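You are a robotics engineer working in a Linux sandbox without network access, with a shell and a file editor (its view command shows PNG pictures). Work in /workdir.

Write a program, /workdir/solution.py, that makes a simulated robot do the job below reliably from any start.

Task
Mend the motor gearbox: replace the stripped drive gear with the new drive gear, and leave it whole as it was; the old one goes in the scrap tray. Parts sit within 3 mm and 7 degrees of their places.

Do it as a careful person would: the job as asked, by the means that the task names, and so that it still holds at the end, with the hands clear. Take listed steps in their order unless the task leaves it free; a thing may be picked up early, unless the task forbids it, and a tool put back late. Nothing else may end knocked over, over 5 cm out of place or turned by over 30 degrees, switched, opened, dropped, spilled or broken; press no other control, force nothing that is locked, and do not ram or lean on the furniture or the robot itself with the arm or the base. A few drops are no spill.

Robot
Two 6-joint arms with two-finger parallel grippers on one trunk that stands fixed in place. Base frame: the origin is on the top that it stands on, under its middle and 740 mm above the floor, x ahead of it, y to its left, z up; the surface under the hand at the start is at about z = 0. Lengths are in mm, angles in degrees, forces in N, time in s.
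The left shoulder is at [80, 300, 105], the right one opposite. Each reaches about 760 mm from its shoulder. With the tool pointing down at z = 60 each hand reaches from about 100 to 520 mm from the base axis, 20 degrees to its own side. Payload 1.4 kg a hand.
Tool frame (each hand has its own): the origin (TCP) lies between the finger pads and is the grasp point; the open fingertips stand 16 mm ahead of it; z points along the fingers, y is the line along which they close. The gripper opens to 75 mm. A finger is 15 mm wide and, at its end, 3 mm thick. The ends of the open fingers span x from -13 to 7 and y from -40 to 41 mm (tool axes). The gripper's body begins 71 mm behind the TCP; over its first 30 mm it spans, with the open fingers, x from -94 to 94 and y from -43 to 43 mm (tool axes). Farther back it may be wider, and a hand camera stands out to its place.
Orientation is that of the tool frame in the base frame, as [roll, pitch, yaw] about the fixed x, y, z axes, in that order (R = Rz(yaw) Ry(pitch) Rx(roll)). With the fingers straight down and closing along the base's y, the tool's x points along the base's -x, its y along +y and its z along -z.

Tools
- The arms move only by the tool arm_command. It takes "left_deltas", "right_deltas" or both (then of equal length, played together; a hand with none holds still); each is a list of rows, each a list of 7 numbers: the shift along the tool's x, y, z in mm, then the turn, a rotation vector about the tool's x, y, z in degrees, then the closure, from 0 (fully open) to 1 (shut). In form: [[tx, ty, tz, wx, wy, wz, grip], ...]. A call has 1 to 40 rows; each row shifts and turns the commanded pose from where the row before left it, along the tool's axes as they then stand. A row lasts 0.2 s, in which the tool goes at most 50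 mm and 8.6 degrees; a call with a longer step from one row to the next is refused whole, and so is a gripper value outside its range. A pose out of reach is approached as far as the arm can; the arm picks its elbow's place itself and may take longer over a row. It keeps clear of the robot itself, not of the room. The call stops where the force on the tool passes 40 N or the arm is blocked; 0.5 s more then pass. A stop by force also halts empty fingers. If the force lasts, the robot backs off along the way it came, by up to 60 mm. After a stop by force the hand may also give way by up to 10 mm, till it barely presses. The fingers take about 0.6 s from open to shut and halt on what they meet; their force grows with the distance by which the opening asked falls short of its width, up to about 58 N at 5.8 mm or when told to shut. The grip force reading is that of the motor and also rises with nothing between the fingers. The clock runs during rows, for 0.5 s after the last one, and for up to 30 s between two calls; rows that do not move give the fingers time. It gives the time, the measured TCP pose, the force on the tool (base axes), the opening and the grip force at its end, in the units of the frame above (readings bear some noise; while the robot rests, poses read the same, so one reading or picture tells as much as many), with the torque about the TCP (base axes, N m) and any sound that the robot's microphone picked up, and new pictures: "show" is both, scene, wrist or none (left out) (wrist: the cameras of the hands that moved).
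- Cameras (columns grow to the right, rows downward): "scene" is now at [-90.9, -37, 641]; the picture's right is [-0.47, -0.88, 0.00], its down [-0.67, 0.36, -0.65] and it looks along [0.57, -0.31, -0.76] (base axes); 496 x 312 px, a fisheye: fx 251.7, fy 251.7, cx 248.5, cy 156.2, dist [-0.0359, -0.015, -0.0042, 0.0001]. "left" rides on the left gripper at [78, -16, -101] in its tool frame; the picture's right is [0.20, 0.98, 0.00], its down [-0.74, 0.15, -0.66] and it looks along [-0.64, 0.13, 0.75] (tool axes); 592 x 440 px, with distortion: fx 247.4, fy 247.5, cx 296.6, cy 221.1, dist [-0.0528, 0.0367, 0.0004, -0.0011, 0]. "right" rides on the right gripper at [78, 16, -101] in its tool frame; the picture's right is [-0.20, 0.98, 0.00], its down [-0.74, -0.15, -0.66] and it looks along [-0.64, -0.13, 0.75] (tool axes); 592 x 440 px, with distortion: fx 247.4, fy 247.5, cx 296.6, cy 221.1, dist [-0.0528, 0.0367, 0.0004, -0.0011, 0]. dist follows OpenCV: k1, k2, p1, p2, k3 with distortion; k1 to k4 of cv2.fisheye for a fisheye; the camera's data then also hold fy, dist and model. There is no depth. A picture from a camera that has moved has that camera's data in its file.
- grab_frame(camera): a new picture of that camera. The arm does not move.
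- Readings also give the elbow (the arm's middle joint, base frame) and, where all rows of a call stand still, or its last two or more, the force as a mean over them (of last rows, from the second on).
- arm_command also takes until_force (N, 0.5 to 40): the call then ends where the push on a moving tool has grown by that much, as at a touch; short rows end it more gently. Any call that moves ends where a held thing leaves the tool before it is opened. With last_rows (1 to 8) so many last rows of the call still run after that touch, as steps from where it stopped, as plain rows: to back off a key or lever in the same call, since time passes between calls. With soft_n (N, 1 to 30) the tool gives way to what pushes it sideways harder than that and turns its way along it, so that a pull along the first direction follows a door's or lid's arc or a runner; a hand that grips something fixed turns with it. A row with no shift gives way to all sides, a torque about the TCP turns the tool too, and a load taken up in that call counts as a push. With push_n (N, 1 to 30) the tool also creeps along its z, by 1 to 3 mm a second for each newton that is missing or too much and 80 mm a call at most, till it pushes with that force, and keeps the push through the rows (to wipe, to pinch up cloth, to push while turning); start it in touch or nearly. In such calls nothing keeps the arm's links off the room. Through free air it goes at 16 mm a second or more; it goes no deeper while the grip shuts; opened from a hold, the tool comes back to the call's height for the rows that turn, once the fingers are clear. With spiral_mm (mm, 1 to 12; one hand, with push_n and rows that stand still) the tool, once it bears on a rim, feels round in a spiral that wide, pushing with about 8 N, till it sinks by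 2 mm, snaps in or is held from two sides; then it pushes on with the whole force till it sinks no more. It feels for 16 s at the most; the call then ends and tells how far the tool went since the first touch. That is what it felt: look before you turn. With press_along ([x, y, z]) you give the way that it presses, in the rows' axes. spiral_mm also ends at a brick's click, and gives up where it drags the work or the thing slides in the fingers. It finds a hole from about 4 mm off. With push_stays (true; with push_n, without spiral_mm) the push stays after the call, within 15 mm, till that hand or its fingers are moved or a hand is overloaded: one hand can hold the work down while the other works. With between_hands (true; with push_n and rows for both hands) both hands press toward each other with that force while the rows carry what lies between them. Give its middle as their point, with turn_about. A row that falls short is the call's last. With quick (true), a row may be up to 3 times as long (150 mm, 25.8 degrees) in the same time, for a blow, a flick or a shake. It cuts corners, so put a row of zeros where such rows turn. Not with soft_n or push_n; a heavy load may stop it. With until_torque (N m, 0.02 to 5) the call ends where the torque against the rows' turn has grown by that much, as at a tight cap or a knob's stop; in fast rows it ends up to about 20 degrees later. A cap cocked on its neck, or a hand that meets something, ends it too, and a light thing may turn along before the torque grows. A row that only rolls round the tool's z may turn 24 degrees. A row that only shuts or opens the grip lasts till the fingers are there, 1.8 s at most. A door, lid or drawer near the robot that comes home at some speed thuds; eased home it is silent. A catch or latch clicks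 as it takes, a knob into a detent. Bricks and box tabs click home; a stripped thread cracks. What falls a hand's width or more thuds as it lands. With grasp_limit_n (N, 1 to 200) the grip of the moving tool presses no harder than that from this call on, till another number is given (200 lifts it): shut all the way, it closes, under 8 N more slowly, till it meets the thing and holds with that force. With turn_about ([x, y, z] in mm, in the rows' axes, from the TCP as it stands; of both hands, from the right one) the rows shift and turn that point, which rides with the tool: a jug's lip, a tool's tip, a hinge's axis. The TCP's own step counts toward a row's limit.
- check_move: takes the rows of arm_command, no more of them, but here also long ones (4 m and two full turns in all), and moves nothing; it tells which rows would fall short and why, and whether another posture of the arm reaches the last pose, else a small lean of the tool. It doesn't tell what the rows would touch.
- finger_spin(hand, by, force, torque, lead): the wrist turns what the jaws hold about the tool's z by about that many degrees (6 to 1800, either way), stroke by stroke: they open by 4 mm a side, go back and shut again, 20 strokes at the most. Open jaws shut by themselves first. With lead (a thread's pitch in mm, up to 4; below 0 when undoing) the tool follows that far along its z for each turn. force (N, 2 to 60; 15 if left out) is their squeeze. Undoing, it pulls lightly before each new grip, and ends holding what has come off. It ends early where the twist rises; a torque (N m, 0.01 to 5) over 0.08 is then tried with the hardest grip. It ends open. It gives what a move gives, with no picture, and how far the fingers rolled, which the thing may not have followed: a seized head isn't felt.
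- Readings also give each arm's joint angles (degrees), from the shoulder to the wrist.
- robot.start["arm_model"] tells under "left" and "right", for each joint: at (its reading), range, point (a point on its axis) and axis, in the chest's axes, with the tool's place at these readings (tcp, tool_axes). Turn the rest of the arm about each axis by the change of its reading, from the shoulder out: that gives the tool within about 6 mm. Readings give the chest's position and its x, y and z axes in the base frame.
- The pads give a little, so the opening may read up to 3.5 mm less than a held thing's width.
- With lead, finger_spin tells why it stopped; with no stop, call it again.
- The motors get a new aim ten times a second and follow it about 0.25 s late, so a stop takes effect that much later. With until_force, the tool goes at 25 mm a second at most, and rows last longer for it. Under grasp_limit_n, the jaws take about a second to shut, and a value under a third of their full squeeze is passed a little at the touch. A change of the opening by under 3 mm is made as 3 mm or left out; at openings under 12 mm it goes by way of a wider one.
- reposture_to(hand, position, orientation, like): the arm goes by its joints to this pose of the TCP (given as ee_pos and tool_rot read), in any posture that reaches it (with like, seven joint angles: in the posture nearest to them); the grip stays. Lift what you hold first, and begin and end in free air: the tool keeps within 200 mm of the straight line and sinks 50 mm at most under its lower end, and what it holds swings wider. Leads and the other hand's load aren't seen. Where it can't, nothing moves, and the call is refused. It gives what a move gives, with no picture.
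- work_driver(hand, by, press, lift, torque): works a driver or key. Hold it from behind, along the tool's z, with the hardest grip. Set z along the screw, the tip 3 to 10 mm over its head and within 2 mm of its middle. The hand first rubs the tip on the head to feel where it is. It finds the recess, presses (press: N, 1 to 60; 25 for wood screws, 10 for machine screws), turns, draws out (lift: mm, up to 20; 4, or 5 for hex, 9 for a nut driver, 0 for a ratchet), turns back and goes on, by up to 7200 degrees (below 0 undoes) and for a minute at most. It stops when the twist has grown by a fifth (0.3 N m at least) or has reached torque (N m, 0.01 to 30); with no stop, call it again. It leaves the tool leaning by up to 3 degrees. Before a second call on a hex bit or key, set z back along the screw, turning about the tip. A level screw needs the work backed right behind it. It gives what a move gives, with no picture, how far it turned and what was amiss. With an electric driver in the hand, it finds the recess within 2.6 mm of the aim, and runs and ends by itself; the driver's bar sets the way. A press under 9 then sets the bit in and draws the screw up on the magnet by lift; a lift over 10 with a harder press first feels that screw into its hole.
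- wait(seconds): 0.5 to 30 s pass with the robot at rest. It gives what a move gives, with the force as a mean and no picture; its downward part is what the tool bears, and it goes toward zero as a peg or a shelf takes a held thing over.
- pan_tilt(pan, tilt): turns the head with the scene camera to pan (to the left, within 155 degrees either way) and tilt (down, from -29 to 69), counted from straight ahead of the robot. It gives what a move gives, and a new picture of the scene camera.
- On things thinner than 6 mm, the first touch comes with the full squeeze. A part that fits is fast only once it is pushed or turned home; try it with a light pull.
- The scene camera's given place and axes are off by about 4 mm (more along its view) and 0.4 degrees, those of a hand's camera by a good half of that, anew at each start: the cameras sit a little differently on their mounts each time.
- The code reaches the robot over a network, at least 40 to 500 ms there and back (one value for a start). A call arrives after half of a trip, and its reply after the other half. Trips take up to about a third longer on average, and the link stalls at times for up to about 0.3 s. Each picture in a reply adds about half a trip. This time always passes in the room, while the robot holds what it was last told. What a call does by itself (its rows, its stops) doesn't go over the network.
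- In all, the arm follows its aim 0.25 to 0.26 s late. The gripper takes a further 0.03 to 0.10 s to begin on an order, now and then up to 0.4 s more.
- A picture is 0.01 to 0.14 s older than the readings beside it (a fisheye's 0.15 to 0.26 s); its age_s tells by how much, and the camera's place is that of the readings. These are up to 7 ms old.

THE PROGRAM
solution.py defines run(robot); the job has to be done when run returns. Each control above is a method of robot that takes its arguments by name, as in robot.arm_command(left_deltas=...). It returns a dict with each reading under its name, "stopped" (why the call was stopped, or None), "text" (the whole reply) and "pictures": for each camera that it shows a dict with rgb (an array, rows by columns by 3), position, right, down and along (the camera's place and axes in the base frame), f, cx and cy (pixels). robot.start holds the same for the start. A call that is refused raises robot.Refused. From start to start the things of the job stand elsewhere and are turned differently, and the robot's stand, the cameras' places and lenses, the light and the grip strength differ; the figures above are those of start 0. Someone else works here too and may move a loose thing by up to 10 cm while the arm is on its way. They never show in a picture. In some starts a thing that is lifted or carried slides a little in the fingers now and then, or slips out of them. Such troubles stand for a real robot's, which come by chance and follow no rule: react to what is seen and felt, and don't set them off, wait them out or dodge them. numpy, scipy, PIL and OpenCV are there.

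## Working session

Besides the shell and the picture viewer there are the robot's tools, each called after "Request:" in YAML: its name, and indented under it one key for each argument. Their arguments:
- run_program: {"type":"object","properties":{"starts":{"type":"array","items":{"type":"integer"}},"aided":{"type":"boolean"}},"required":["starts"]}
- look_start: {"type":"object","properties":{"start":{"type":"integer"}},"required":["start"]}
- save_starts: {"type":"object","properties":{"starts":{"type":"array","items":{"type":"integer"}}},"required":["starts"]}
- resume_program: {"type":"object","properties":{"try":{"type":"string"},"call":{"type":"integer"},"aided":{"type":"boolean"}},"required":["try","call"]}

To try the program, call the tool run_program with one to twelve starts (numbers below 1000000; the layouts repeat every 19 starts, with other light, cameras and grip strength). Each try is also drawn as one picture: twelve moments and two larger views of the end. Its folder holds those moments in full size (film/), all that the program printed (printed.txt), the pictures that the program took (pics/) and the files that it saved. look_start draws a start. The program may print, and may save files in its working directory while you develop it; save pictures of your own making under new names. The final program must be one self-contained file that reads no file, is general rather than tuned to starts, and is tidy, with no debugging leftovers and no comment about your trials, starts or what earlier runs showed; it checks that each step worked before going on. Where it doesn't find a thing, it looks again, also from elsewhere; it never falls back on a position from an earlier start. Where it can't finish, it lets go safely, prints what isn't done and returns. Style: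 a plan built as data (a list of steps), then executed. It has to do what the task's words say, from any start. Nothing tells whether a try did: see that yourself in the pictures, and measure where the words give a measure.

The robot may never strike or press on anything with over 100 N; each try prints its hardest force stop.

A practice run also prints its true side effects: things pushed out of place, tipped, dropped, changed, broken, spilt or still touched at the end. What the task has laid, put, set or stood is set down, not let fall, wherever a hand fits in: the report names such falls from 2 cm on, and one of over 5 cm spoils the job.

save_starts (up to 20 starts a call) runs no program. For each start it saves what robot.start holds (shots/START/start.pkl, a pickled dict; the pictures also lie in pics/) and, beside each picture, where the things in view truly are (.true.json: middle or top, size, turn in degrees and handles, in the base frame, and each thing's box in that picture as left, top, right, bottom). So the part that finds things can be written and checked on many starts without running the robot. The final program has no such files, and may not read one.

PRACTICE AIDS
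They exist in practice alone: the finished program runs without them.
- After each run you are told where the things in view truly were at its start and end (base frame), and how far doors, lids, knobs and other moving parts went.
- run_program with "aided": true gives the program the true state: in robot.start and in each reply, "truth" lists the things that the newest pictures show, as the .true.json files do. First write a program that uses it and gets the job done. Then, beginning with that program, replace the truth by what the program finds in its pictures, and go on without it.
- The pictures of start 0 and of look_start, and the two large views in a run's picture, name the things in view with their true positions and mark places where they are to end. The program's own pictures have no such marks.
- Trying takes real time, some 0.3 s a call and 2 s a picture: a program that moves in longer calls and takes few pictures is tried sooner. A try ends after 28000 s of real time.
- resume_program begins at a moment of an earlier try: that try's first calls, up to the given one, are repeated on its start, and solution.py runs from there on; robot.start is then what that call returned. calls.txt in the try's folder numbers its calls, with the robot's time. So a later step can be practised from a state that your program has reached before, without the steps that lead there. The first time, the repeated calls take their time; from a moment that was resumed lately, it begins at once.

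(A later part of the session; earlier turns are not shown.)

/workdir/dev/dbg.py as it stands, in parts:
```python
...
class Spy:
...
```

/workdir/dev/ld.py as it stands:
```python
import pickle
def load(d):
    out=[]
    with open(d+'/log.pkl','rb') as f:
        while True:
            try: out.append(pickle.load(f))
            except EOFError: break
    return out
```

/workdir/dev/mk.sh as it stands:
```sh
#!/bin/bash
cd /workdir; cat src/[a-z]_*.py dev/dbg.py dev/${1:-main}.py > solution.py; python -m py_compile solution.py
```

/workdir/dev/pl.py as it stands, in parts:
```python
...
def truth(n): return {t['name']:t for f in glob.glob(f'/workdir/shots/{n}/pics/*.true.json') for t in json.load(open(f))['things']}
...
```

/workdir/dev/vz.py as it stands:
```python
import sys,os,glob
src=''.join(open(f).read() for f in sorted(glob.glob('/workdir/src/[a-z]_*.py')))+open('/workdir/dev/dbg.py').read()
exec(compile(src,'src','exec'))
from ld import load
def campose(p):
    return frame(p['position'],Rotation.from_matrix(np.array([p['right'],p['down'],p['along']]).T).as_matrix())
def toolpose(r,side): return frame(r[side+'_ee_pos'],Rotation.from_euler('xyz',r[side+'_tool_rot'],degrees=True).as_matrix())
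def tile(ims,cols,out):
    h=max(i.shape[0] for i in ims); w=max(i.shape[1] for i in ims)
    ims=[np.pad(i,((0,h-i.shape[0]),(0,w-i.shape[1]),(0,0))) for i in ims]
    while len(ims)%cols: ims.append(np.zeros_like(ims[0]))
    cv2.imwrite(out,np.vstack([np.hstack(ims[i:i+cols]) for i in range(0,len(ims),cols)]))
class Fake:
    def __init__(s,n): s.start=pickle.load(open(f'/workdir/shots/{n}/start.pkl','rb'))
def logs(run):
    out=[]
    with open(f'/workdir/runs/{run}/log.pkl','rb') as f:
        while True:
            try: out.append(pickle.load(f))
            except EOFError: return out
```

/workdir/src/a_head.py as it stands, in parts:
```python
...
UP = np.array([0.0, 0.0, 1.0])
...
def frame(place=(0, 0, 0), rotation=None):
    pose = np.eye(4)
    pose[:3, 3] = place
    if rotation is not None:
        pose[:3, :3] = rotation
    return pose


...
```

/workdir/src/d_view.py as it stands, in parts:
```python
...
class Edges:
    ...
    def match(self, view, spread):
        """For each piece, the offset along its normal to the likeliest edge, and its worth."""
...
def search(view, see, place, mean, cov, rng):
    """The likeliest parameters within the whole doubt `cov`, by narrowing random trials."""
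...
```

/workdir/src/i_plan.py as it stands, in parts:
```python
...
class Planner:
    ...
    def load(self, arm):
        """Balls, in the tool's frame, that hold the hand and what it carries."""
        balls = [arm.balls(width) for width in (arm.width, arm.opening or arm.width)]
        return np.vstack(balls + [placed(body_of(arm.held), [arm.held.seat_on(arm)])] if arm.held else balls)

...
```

View /tmp/m.png

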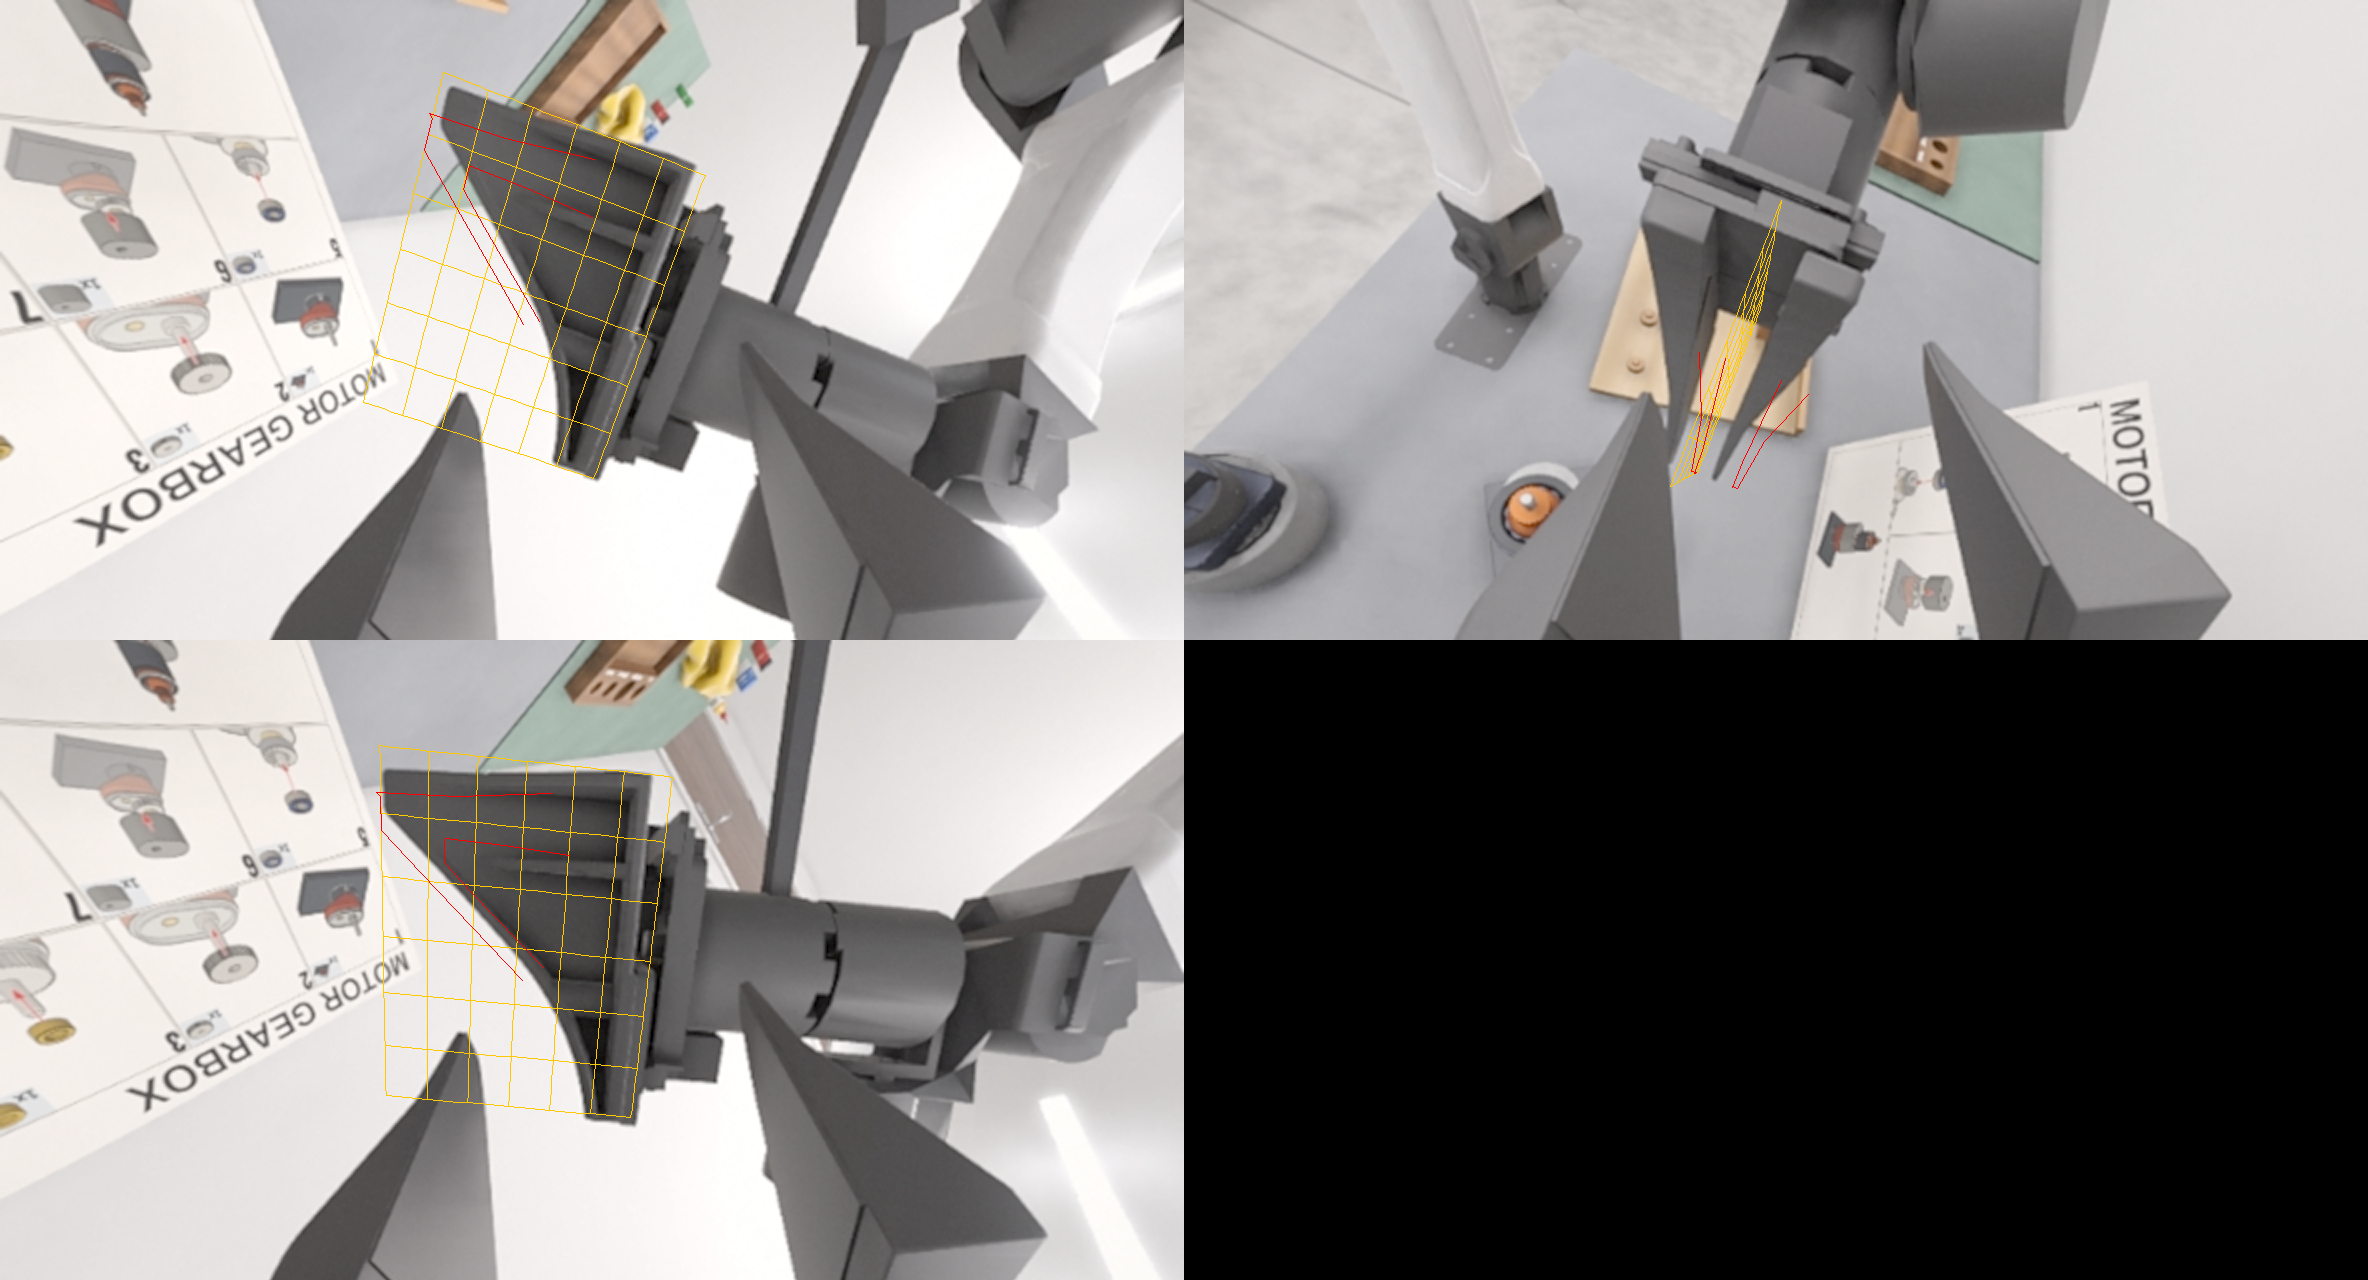

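```bash
cd /workdir/dev && cat > sx.py <<'EOF'
# errors of the held part against its fixture, by stage
import sys,re,glob,numpy as np,collections
np.set_printoptions(suppress=True,precision=1,linewidth=200)
S=collections.defaultdict(list); H=collections.defaultdict(list); big=[]
for d in sys.argv[1:]:
    stage=None; put=None; last=None
    for l in open(d+'/notes.txt'):
        if l.startswith('>> move'): mv=l[8:].split('#')[0].strip()
        if l.startswith('>> put'): put=True; stage='arrive'
        if l.startswith('>> take') or l.startswith('<< put') or l.startswith('!! put'): put=False; stage='take'
        if l.startswith('>> lower'):
            if stage in('arrive',) and last is not None: S[mv,'mouth'].append(last)
            stage='home' if 'True' in l else 'stop'
        if l.startswith('<< lower') and stage=='home':
            H[mv].append(float(re.search(r'\[(.*)\]',l).group(1).split()[2])); S[mv,'home'].append(last)
        if l.startswith('LOOK') and 'held' in l and 'ERR' in l:
            E=re.findall(r' ([a-z ]+)\[([^\]]*)\] t(\d+)/([\d.]+)',l.split('ERR')[1]); E={n:(np.array(v.split(),float),int(t),float(b)) for n,v,t,b in E}
            part=[k for k in E if k not in('case','board','spares','tray')]; fix=[k for k in E if k in('case','board','spares','tray')]
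            if part and fix:
                e=E[part[0]][0]-E[fix[0]][0]; last=np.r_[e,E[part[0]][1]]
                if np.linalg.norm(e)>3 or abs(E[part[0]][1]-E[part[0]][2])>3: big.append((d[-12:],l.split()[1],stage,part[0],e,E[part[0]][1:]))
for k in S:
    if k[0].endswith('case') or k[0].endswith('rest'):
        a=np.array(S[k]); print(k,len(a),'lat',np.sort(np.hypot(a[:,0],a[:,1]))[::-1][:6],'z mean %.1f sd %.1f'%(a[:,2].mean(),a[:,2].std()),'tilt',a[:,3].max())
for k in H: print(k,np.sort(H[k]))
for b in big: print(*b)
EOF
python sx.py ../runs/012_*
```

```text
('armature rest', 'mouth') 8 lat [1.4 1.4 1.4 0.9 0.9 0.7] z mean -0.2 sd 0.4 tilt 1.0
('armature rest', 'home') 8 lat [1.5 1.5 1.1 0.9 0.6 0.6] z mean -0.4 sd 0.2 tilt 1.0
('new gear case', 'mouth') 10 lat [1.9 1.4 1.2 1.  0.8 0.8] z mean -0.3 sd 0.5 tilt 2.0
('new gear case', 'home') 6 lat [1.6 1.5 0.9 0.6 0.5 0. ] z mean -0.6 sd 0.4 tilt 2.0
('spacer case', 'mouth') 6 lat [1.2 1.1 0.8 0.6 0.4 0.3] z mean -0.4 sd 0.2 tilt 1.0
('spacer case', 'home') 6 lat [1.  0.8 0.7 0.7 0.5 0.4] z mean -0.6 sd 0.1 tilt 1.0
('ratchet case', 'mouth') 6 lat [1.6 0.9 0.8 0.8 0.5 0.1] z mean -0.7 sd 0.6 tilt 3.0
('ratchet case', 'home') 6 lat [1.4 1.1 0.8 0.6 0.6 0.5] z mean -1.0 sd 0.4 tilt 3.0
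('bearing case', 'mouth') 6 lat [1.2 0.7 0.7 0.5 0.4 0.4] z mean 0.1 sd 0.3 tilt 1.0
('bearing case', 'home') 6 lat [1.2 0.8 0.8 0.7 0.3 0.2] z mean 0.0 sd 0.2 tilt 1.0
('cover case', 'mouth') 9 lat [1.4 1.2 1.  0.9 0.9 0.9] z mean 0.4 sd 0.6 tilt 1.0
('cover case', 'home') 6 lat [1.5 1.  0.9 0.6 0.5 0.4] z mean -0.2 sd 0.3 tilt 1.0
('armature case', 'mouth') 6 lat [2.2 1.2 1.  0.9 0.9 0.4] z mean 0.0 sd 0.3 tilt 1.0
('armature case', 'home') 6 lat [1.7 1.4 1.  0.9 0.8 0.8] z mean -0.3 sd 0.3 tilt 0.0
('coil case', 'mouth') 6 lat [1.1 0.8 0.8 0.8 0.7 0.3] z mean -0.2 sd 0.3 tilt 0.0
('coil case', 'home') 6 lat [1.3 0.9 0.7 0.7 0.4 0.4] z mean -0.3 sd 0.3 tilt 0.0
coil board [ 0.   0.  -0.   0.1  0.1  0.2  0.2  0.3]
armature rest [-0.2  0.2  0.3  0.3  0.3  0.3  0.5  0.7]
cover board [-0.3 -0.2 -0.2 -0.2 -0.1 -0.   0.1  0.4  0.6  0.7  4.8]
bearing board [-1.  -0.4 -0.2 -0.1 -0.1 -0.1 -0.  -0. ]
ratchet board [-0.2 -0.2 -0.1  0.  -0.  -0.   0.2  0.5]
spacer board [-0.4 -0.3 -0.1 -0.1 -0.1  0.  -0.   0.2]
old gear tray [-1.9 -1.3 -0.1 -0.1  0.4  0.6  1.8  2.6]
new gear board [-0.3 -0.2 -0.  -0.   0.   0.1  0.3  0.3  0.4  0.7  1.1  1.1  1.2  1.6  1.7  1.9  2.2  4.4]
new gear case [-0.6 -0.5 -0.4 -0.4 -0.4  0.5]
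spacer case [-0.3 -0.3 -0.2 -0.2 -0.2 -0.1]
ratchet case [-0.3 -0.   0.1  0.4  0.4  1. ]
bearing case [-0.1 -0.1 -0.   0.   0.2  0.6]
cover case [1.2 1.3 1.3 1.3 1.7 1.7]
armature case [0.6 0.7 0.9 1.  1.2 1.3]
coil case [0.3 0.4 0.6 0.8 0.9 1. ]
s/012_start0 115 home new gear [-9.1  0.7  8.5] (0, 7.6)
s/012_start0 116 home new gear [-9.7  0.9  7.2] (5, 1.9)
s/012_start0 117 home new gear [-9.7  2.   7.2] (5, 2.2)
s/012_start0 118 home new gear [-9.4  2.   7.3] (4, 2.5)
s/012_start0 119 home new gear [-10.5   1.9   7. ] (4, 2.3)
s/012_start0 120 home new gear [-10.4   1.9   6.9] (4, 2.1)
s/012_start1 119 home new gear [-2.7  3.6  2.7] (1, 3.2)
s/012_start1 120 home new gear [-4.   3.9  2.5] (3, 1.0)
s/012_start1 121 home new gear [-4.   3.9  1.8] (3, 0.9)
s/012_start1 122 home new gear [-4.   4.   1.9] (4, 1.3)
s/012_start1 123 home new gear [-3.9  3.9  1.9] (3, 0.7)
s/012_start1 124 home new gear [-3.8  4.   2. ] (3, 0.4)
s/012_start1 143 home new gear [ 3.6  0.2 -0.6] (5, 4.8)
s/012_start1 144 home new gear [ 3.  -0.6 -0.3] (2, 1.8)
s/012_start1 145 home new gear [ 3.4 -0.2 -0.2] (3, 5.1)
s/012_start3 86 arrive old gear [-1.7  2.2  2. ] (2, 0.5)
s/012_start3 87 arrive old gear [-4.1  4.9  2.9] (2, 0.2)
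s/012_start3 88 home old gear [-3.8  5.2  1.6] (2, 0.2)
s/012_start3 170 arrive cover [ 0.7 -1.8  2.4] (1, 0.4)
s/012_start3 176 home cover [-2.6  3.2  1.8] (1, 1.0)
s/012_start3 177 home cover [-2.4  3.7  1.2] (1, 0.8)
s/012_start3 178 home cover [-2.5  3.7  1.2] (1, 0.8)
s/012_start3 179 home cover [-2.5  3.6  1.1] (1, 0.7)
s/012_start3 180 home cover [-2.5  3.6  0.9] (1, 0.5)
s/012_start5 96 home old gear [ 2.8  1.3 -0.1] (1, 0.3)
s/012_start5 113 home new gear [-4.9  7.5  7.8] (1, 9.6)
s/012_start5 114 home new gear [-6.5  8.2  6.6] (7, 1.0)
s/012_start5 115 home new gear [-6.2  8.3  6.6] (6, 2.1)
s/012_start5 116 home new gear [-6.3  8.2  6.5] (7, 1.9)
s/012_start5 117 home new gear [-6.2  8.2  6.4] (7, 2.0)
s/012_start5 118 home new gear [-6.2  8.2  6.4] (6, 1.9)
s/012_start5 175 arrive ratchet [ 0.   0.1 -0.1] (0, 3.3)
s/012_start5 209 stop cover [1.3 3.  1.4] (1, 0.9)
s/012_start5 229 arrive cover [-3.3  0.6  0.4] (1, 0.2)
s/012_start6 99 take old gear [ 2.1  2.3 -3.2] (1, 1.1)
s/012_start7 101 arrive old gear [ 4.4  2.4 -1.4] (0, 0.0)
s/012_start7 102 arrive old gear [ 4.1  2.1 -0.9] (0, 0.1)
s/012_start7 103 home old gear [ 5.4  3.7 -1.4] (0, 0.9)
s/012_start8 108 home new gear [-4.3  8.1  8.1] (0, 6.8)
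s/012_start8 109 home new gear [-5.1  8.2  6.8] (6, 1.3)
s/012_start8 110 home new gear [-4.9  8.4  6.9] (5, 1.7)
s/012_start8 111 home new gear [-4.9  8.5  7. ] (5, 1.9)
s/012_start8 112 home new gear [-5.1  8.2  7.1] (5, 1.6)
s/012_start8 113 home new gear [-4.9  8.5  7. ] (5, 2.0)
```

```bash
cd /workdir/dev && grep -h -i -o "sound[^']*" ../runs/012_*/notes.txt ../runs/009_*/notes.txt | sort | uniq -c; cat > t.py <<'EOF'
from vz import *
import collections
for run in ('012_start1','012_start3','012_start4','012_start5','012_start6','012_start7'):
    seq=collections.defaultdict(list)
    for t,d in logs(run):
        if t!='look': continue
        c=d['truth']['drill gear case']['centre']
        for k,v in d['truth'].items():
            if k in('drive gear','stripped drive gear','spindle spacer','hammer ratchet','ball bearing','gear cover','armature','field coil') and np.hypot(v['centre'][0]-c[0],v['centre'][1]-c[1])<18:
                name={'drive gear':'new gear','stripped drive gear':'old gear','spindle spacer':'spacer','hammer ratchet':'ratchet','ball bearing':'bearing','gear cover':'cover','field coil':'coil'}.get(k,k)
                if name in d['things'] and d['things'][name][1]=='case' and (not seq[name] or seq[name][-1]!=v['centre'][2]): seq[name].append(v['centre'][2])
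    print(run,dict(seq))
print(d['truth']['gear cover'])
EOF
python t.py
```

```text
012_start1 {'armature': [125.0, 126.0], 'coil': [136.0, 137.0], 'cover': [86.0, 87.0], 'ratchet': [90.0, 91.0, 90.0], 'old gear': [73.0], 'bearing': [99.0], 'spacer': [82.0], 'new gear': [73.0]}
012_start3 {'armature': [125.0, 126.0], 'coil': [136.0, 137.0], 'cover': [86.0, 87.0], 'ratchet': [90.0, 91.0, 90.0], 'bearing': [99.0], 'old gear': [73.0], 'spacer': [82.0], 'new gear': [73.0]}
012_start4 {'armature': [125.0, 126.0], 'coil': [136.0, 137.0], 'cover': [86.0, 87.0], 'ratchet': [90.0, 91.0, 90.0], 'old gear': [73.0], 'bearing': [99.0], 'spacer': [82.0], 'new gear': [73.0]}
012_start5 {'armature': [125.0, 126.0], 'coil': [136.0, 137.0], 'cover': [86.0, 87.0], 'ratchet': [90.0, 91.0, 90.0], 'bearing': [99.0], 'old gear': [73.0], 'spacer': [82.0], 'new gear': [73.0]}
012_start6 {'armature': [125.0, 126.0], 'coil': [136.0, 137.0], 'cover': [86.0, 87.0], 'ratchet': [90.0, 91.0, 90.0], 'bearing': [99.0], 'old gear': [73.0], 'spacer': [82.0], 'new gear': [73.0]}
012_start7 {'armature': [125.0, 126.0], 'coil': [136.0, 137.0], 'cover': [86.0, 87.0], 'ratchet': [90.0, 91.0, 90.0], 'bearing': [99.0], 'old gear': [73.0], 'spacer': [82.0], 'new gear': [73.0]}
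{'name': 'gear cover', 'centre': [236.0, 152.0, 87.0], 'size': [79.0, 56.0, 48.0], 'yaw': -105.0, 'tilt': 0, 'foot_top_z': [63.0, 111.0]}
```

```bash
cd /workdir/runs/012_start4 && awk '/>> move cover case/{f=1} f{print} /<< put/{if(f) exit}' notes.txt | grep -v "^>>" | cut -c1-170 | tail -14; awk '/>> move cover board/{f=1} f{print} /<< put/{if(f) exit}' notes.txt | grep  "^  #" | cut -c1-170 | head -8; cd /workdir/dev; cat > e7.py <<'EOF'
def run(robot):
    R = Spy(robot); st = robot.start
    pose = lambda r: frame(r['left_ee_pos'], Rotation.from_euler('xyz', r['left_tool_rot'], degrees=True).as_matrix())
    down = (pose(st)[:3, :3].T @ -UP)
    for k in range(9):
        r = R.arm_command(left_deltas=[[*(down * 1.0).tolist(), 0, 0, 0, 1]] * 3 + [[0, 0, 0, 0, 0, 0, 1]] * 2, show='wrist')
        t = R.truth['gear cover']; print(r['left_ee_pos'], r['left_contact_force'], t['centre'], t['foot_top_z'], t['tilt'], r['stopped'], [l for l in r['text'].split('\n') if not re.match(r'(left|right)_|time_s|chest|head pan', l)][:4])
        if r['stopped']: break
EOF
./mk.sh e7
```

```text
<< settle [ 0.7 -0.8  0.   0.2 -0.1  0.1] 19s
  #167 arm_command 6 {'show': 'wrist'} t 771.1 left [260.5, 113.5, 107.9] F [0.5, -1.6, -0.9] w 55.6 55.1  
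LOOK 167 left 2.2s case 0.61 cover 0.72 new gear 0.38 moved [ 0.3  0.   0.1 -0.  -0.1  0. ] held [ 0.4 -0.1 -0.2 -0.1 -0.1  0.1] ERR case[ 1.9 -1.1  0. ] t0/0.0 cover[ 2.
<< lower [ 0.  -0.1  0.2  0.   0.1  0.1] 2s
  #168 arm_command 4 {'show': 'wrist'} t 775.1 left [260.1, 112.8, 95.9] F [0.1, -0.1, -1.1] w 55.6 55.1  
LOOK 168 left 2.3s case 0.70 cover 0.70 moved [ 0.7  0.2  0.2 -0.  -0.1  0.1] held [ 0.5 -0.1 -0.2 -0.1 -0.2  0.1] ERR case[ 1.9 -1.1  0. ] t0/0.0 cover[ 2.1 -1.7 -0.9] t
<< lower [ 0.2 -0.6  0.3  0.   0.   0.2] 2s
  #169 arm_command 5 {'show': 'wrist'} t 779.3 left [260.7, 113.4, 88.7] F [0.6, 0.1, 4.0] w 55.6 54.8  
LOOK 169 left 2.5s case 0.79 cover 0.88 moved [-0.3 -0.4 -0.1 -0.1  0.  -0.1] held [-0.2  0.  -0.  -0.1  0.1  0. ] ERR case[ 1.9 -1.1  0. ] t0/0.0 cover[ 2.1 -0.8  0.1] t
<< lower [ 0.1  0.3  1.3  0.3 -0.   0. ] 3s
  #170 arm_command 4 {} t 783.6 left [260.4, 112.9, 88.4] F [-0.2, -0.4, 0.2] w 73.6 0.0  
  #171 arm_command 7 {'show': 'wrist'} t 786.0 left [260.8, 113.1, 140.9] F [-1.2, 1.1, -1.0] w 73.6 0.1  
LOOK 171 left 3.1s case 0.58 cover 0.57 old gear 0.80 spares 0.96 tray 0.60 moved [ 0.5  0.2 -0.4  0.  -0.   0.1]  ERR case[ 1.9 -1.1  0. ] t0/0.0 cover[ 1.9 -1.  -1.2] t
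<< put ('case', array([ 0.,  0., 62.]), 0) 36s
  #44 arm_command 22 {'show': 'wrist'} t 197.4 left [261.9, 112.5, 142.4] F [-0.3, -0.5, -0.2] w 73.3 0.2  
  #45 arm_command 8 {'show': 'wrist'} t 200.7 left [260.6, 112.3, 87.5] F [0.8, 0.1, 0.1] w 73.3 0.1  
  #46 arm_command 1 {'show': 'wrist'} t 202.6 left [258.5, 114.4, 84.8] F [-0.4, -0.7, 0.2] w 73.3 0.1  
  #47 arm_command 2 {'show': 'wrist'} t 204.4 left [259.5, 113.1, 87.3] F [-0.9, 0.7, -0.6] w 73.3 0.1  
  #48 arm_command 4 {'show': 'wrist'} t 206.6 left [259.9, 113.3, 87.4] F [0.9, -0.4, 0.2] w 55.4 55.1  
  #49 arm_command 9 {'show': 'wrist'} t 209.4 left [260.4, 114.3, 141.0] F [0.1, 0.3, -1.6] w 55.4 55.6  
  #50 arm_command 24 {'show': 'wrist'} t 220.5 left [342.5, 319.3, 85.6] F [-0.3, -0.3, -0.6] w 55.4 54.7  
  #51 arm_command 7 {'show': 'wrist'} t 224.7 left [342.5, 320.4, 42.1] F [-0.7, -0.3, -1.7] w 55.4 54.8  
```

Request:
resume_program:
  try: "012_start4"
  call: 169
  aided: true

```text
start 4: the program ran to its end; ended at 797 s after 9 calls; force stops 0; side effects: gc cover is still touched; picture: runs/014_start4/film.png
truly, at the start (base frame, mm): drill gear case middle [260.0, 101.0, 51.0], turned -61.0 degrees; drive gear middle [357.0, -56.0, 22.0], turned -87.0 degrees; armature middle [266.0, 89.0, 125.0], turned -61.0 degrees; field coil middle [266.0, 89.0, 136.0], turned -61.0 degrees; gear cover middle [260.0, 101.0, 86.0], turned -61.0 degrees; scrap top [379.0, -206.0, 4.0], turned -99.0 degrees; scrap tray middle [379.0, -206.0, 14.0], turned -99.0 degrees; strip-down board middle [341.0, 404.0, 33.0], turned -88.0 degrees; gearbox leaflet middle [592.0, 110.0, 133.0], turned -94.0 degrees; spares board middle [362.0, -56.0, 13.0], turned -87.0 degrees
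truly, at the end (base frame, mm): drill gear case middle [260.0, 101.0, 51.0], turned -61.0 degrees; field coil middle [310.0, 458.0, 35.0], turned 17.0 degrees; gear cover middle [260.0, 101.0, 86.0], turned -60.0 degrees; stripped drive gear middle [379.0, -207.0, 9.0], turned -108.0 degrees; scrap top [379.0, -206.0, 4.0], turned -99.0 degrees; spares board middle [361.0, -56.0, 13.0], turned -87.0 degrees; scrap tray middle [379.0, -206.0, 14.0], turned -99.0 degrees; gearbox leaflet middle [592.0, 110.0, 133.0], turned -94.0 degrees; strip-down board middle [341.0, 404.0, 33.0], turned -88.0 degrees
[260.7, 112.8, 88.5] [-0.4, -0.5, 6.1] [260.0, 101.0, 87.0] [63.0, 111.0] 0 None ["left joints allow a turn about the tool's z of: [100.0, -140.0]"]
[260.7, 112.6, 88.3] [-0.6, 1.2, 9.5] [260.0, 100.0, 87.0] [63.0, 111.0] 0 None ["left joints allow a turn about the tool's z of: [100.0, -140.0]"]
[260.6, 112.5, 88.2] [-1.6, 0.2, 11.0] [260.0, 100.0, 87.0] [63.0, 111.0] 0 None ["left joints allow a turn about the tool's z of: [100.0, -140.0]"]
[260.7, 112.7, 88.0] [-1.2, 0.7, 13.7] [260.0, 100.0, 87.0] [63.0, 111.0] 0 None ["left joints allow a turn about the tool's z of: [100.0, -140.0]"]
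[260.6, 112.8, 87.8] [-1.1, 0.7, 14.8] [260.0, 101.0, 87.0] [63.0, 111.0] 1 None ["left joints allow a turn about the tool's z of: [100.0, -140.0]"]
[260.2, 112.5, 87.5] [-0.6, 2.2, 17.0] [260.0, 101.0, 87.0] [62.0, 112.0] 1 None ["left joints allow a turn about the tool's z of: [100.0, -140.0]"]
[260.4, 112.7, 86.1] [-0.4, 2.9, 18.7] [260.0, 101.0, 86.0] [62.0, 110.0] 0 None ["left joints allow a turn about the tool's z of: [100.0, -140.0]", 'heard: snap']
[260.5, 112.7, 85.9] [-1.4, 2.6, 20.2] [260.0, 101.0, 86.0] [62.0, 110.0] 0 None ["left joints allow a turn about the tool's z of: [100.0, -140.0]"]
[260.4, 112.6, 85.8] [-1.7, 3.4, 22.4] [260.0, 101.0, 86.0] [62.0, 110.0] 0 None ["left joints allow a turn about the tool's z of: [100.0, -140.0]"]
```

```bash
cd /workdir/runs; grep -rl heard . --include=*.txt | head; head -5 012_start4/calls.txt; cd ../dev; python - <<'EOF'
import pickle
s=pickle.load(open('/workdir/shots/0/start.pkl','rb')); print(s.keys())
EOF
grep -n "<< lower" -B2 ../runs/012_start4/notes.txt | grep "^[0-9]*-  #" | awk '{print $2}' | tr '\n' ' '; grep -n ">> move\|>> lower left 1.8\|>> lower left 7" ../runs/012_start4/notes.txt
```

```text
./014_start4/printed.txt
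1 5.2 s arm_command
2 8.9 s arm_command
3 10.5 s pan_tilt
4 10.9 s grab_frame
5 14.4 s pan_tilt
dict_keys(['stopped', 'text', 'time_s', 'left_ee_pos', 'left_tool_rot', 'left_contact_force', 'left_ft_torque', 'left_grip_width', 'left_grasp_force', 'left_joint angles', 'left_elbow', 'right_ee_pos', 'right_tool_rot', 'right_contact_force', 'right_ft_torque', 'right_grip_width', 'right_grasp_force', 'right_joint angles', 'right_elbow', 'chest position', 'chest axes', 'head pan, tilt', 'pictures', 'arm_model'])
#27 #38 #39 #40 #41 #52 #62 #71 #83 #94 #109 #110 #123 #124 #137 #138 #153 #154 #167 #168 #169 #181 #182 #183 #184 #185 #201 #202 #203 #204 78:>> move coil board #19
103:>> lower left 7 True #26
111:>> move armature rest #29
150:>> lower left 1.8 True #40
158:>> move cover board #43
185:>> lower left 7 True #51
193:>> move bearing board #54
218:>> lower left 7 True #61
226:>> move ratchet board #64
249:>> lower left 7 True #70
257:>> move spacer board #73
285:>> lower left 7 True #82
293:>> move old gear tray #85
327:>> move new gear case #96
365:>> lower left 1.8 True #109
373:>> move spacer case #112
407:>> lower left 1.8 True #123
415:>> move ratchet case #126
450:>> lower left 1.8 True #137
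458:>> move bearing case #140
497:>> lower left 1.8 True #153
505:>> move cover case #156
544:>> lower left 1.8 True #168
552:>> move armature case #171
597:>> lower left 1.8 True #184
605:>> move coil case #187
654:>> lower left 1.8 True #203
670:>> move old gear tray #209
```

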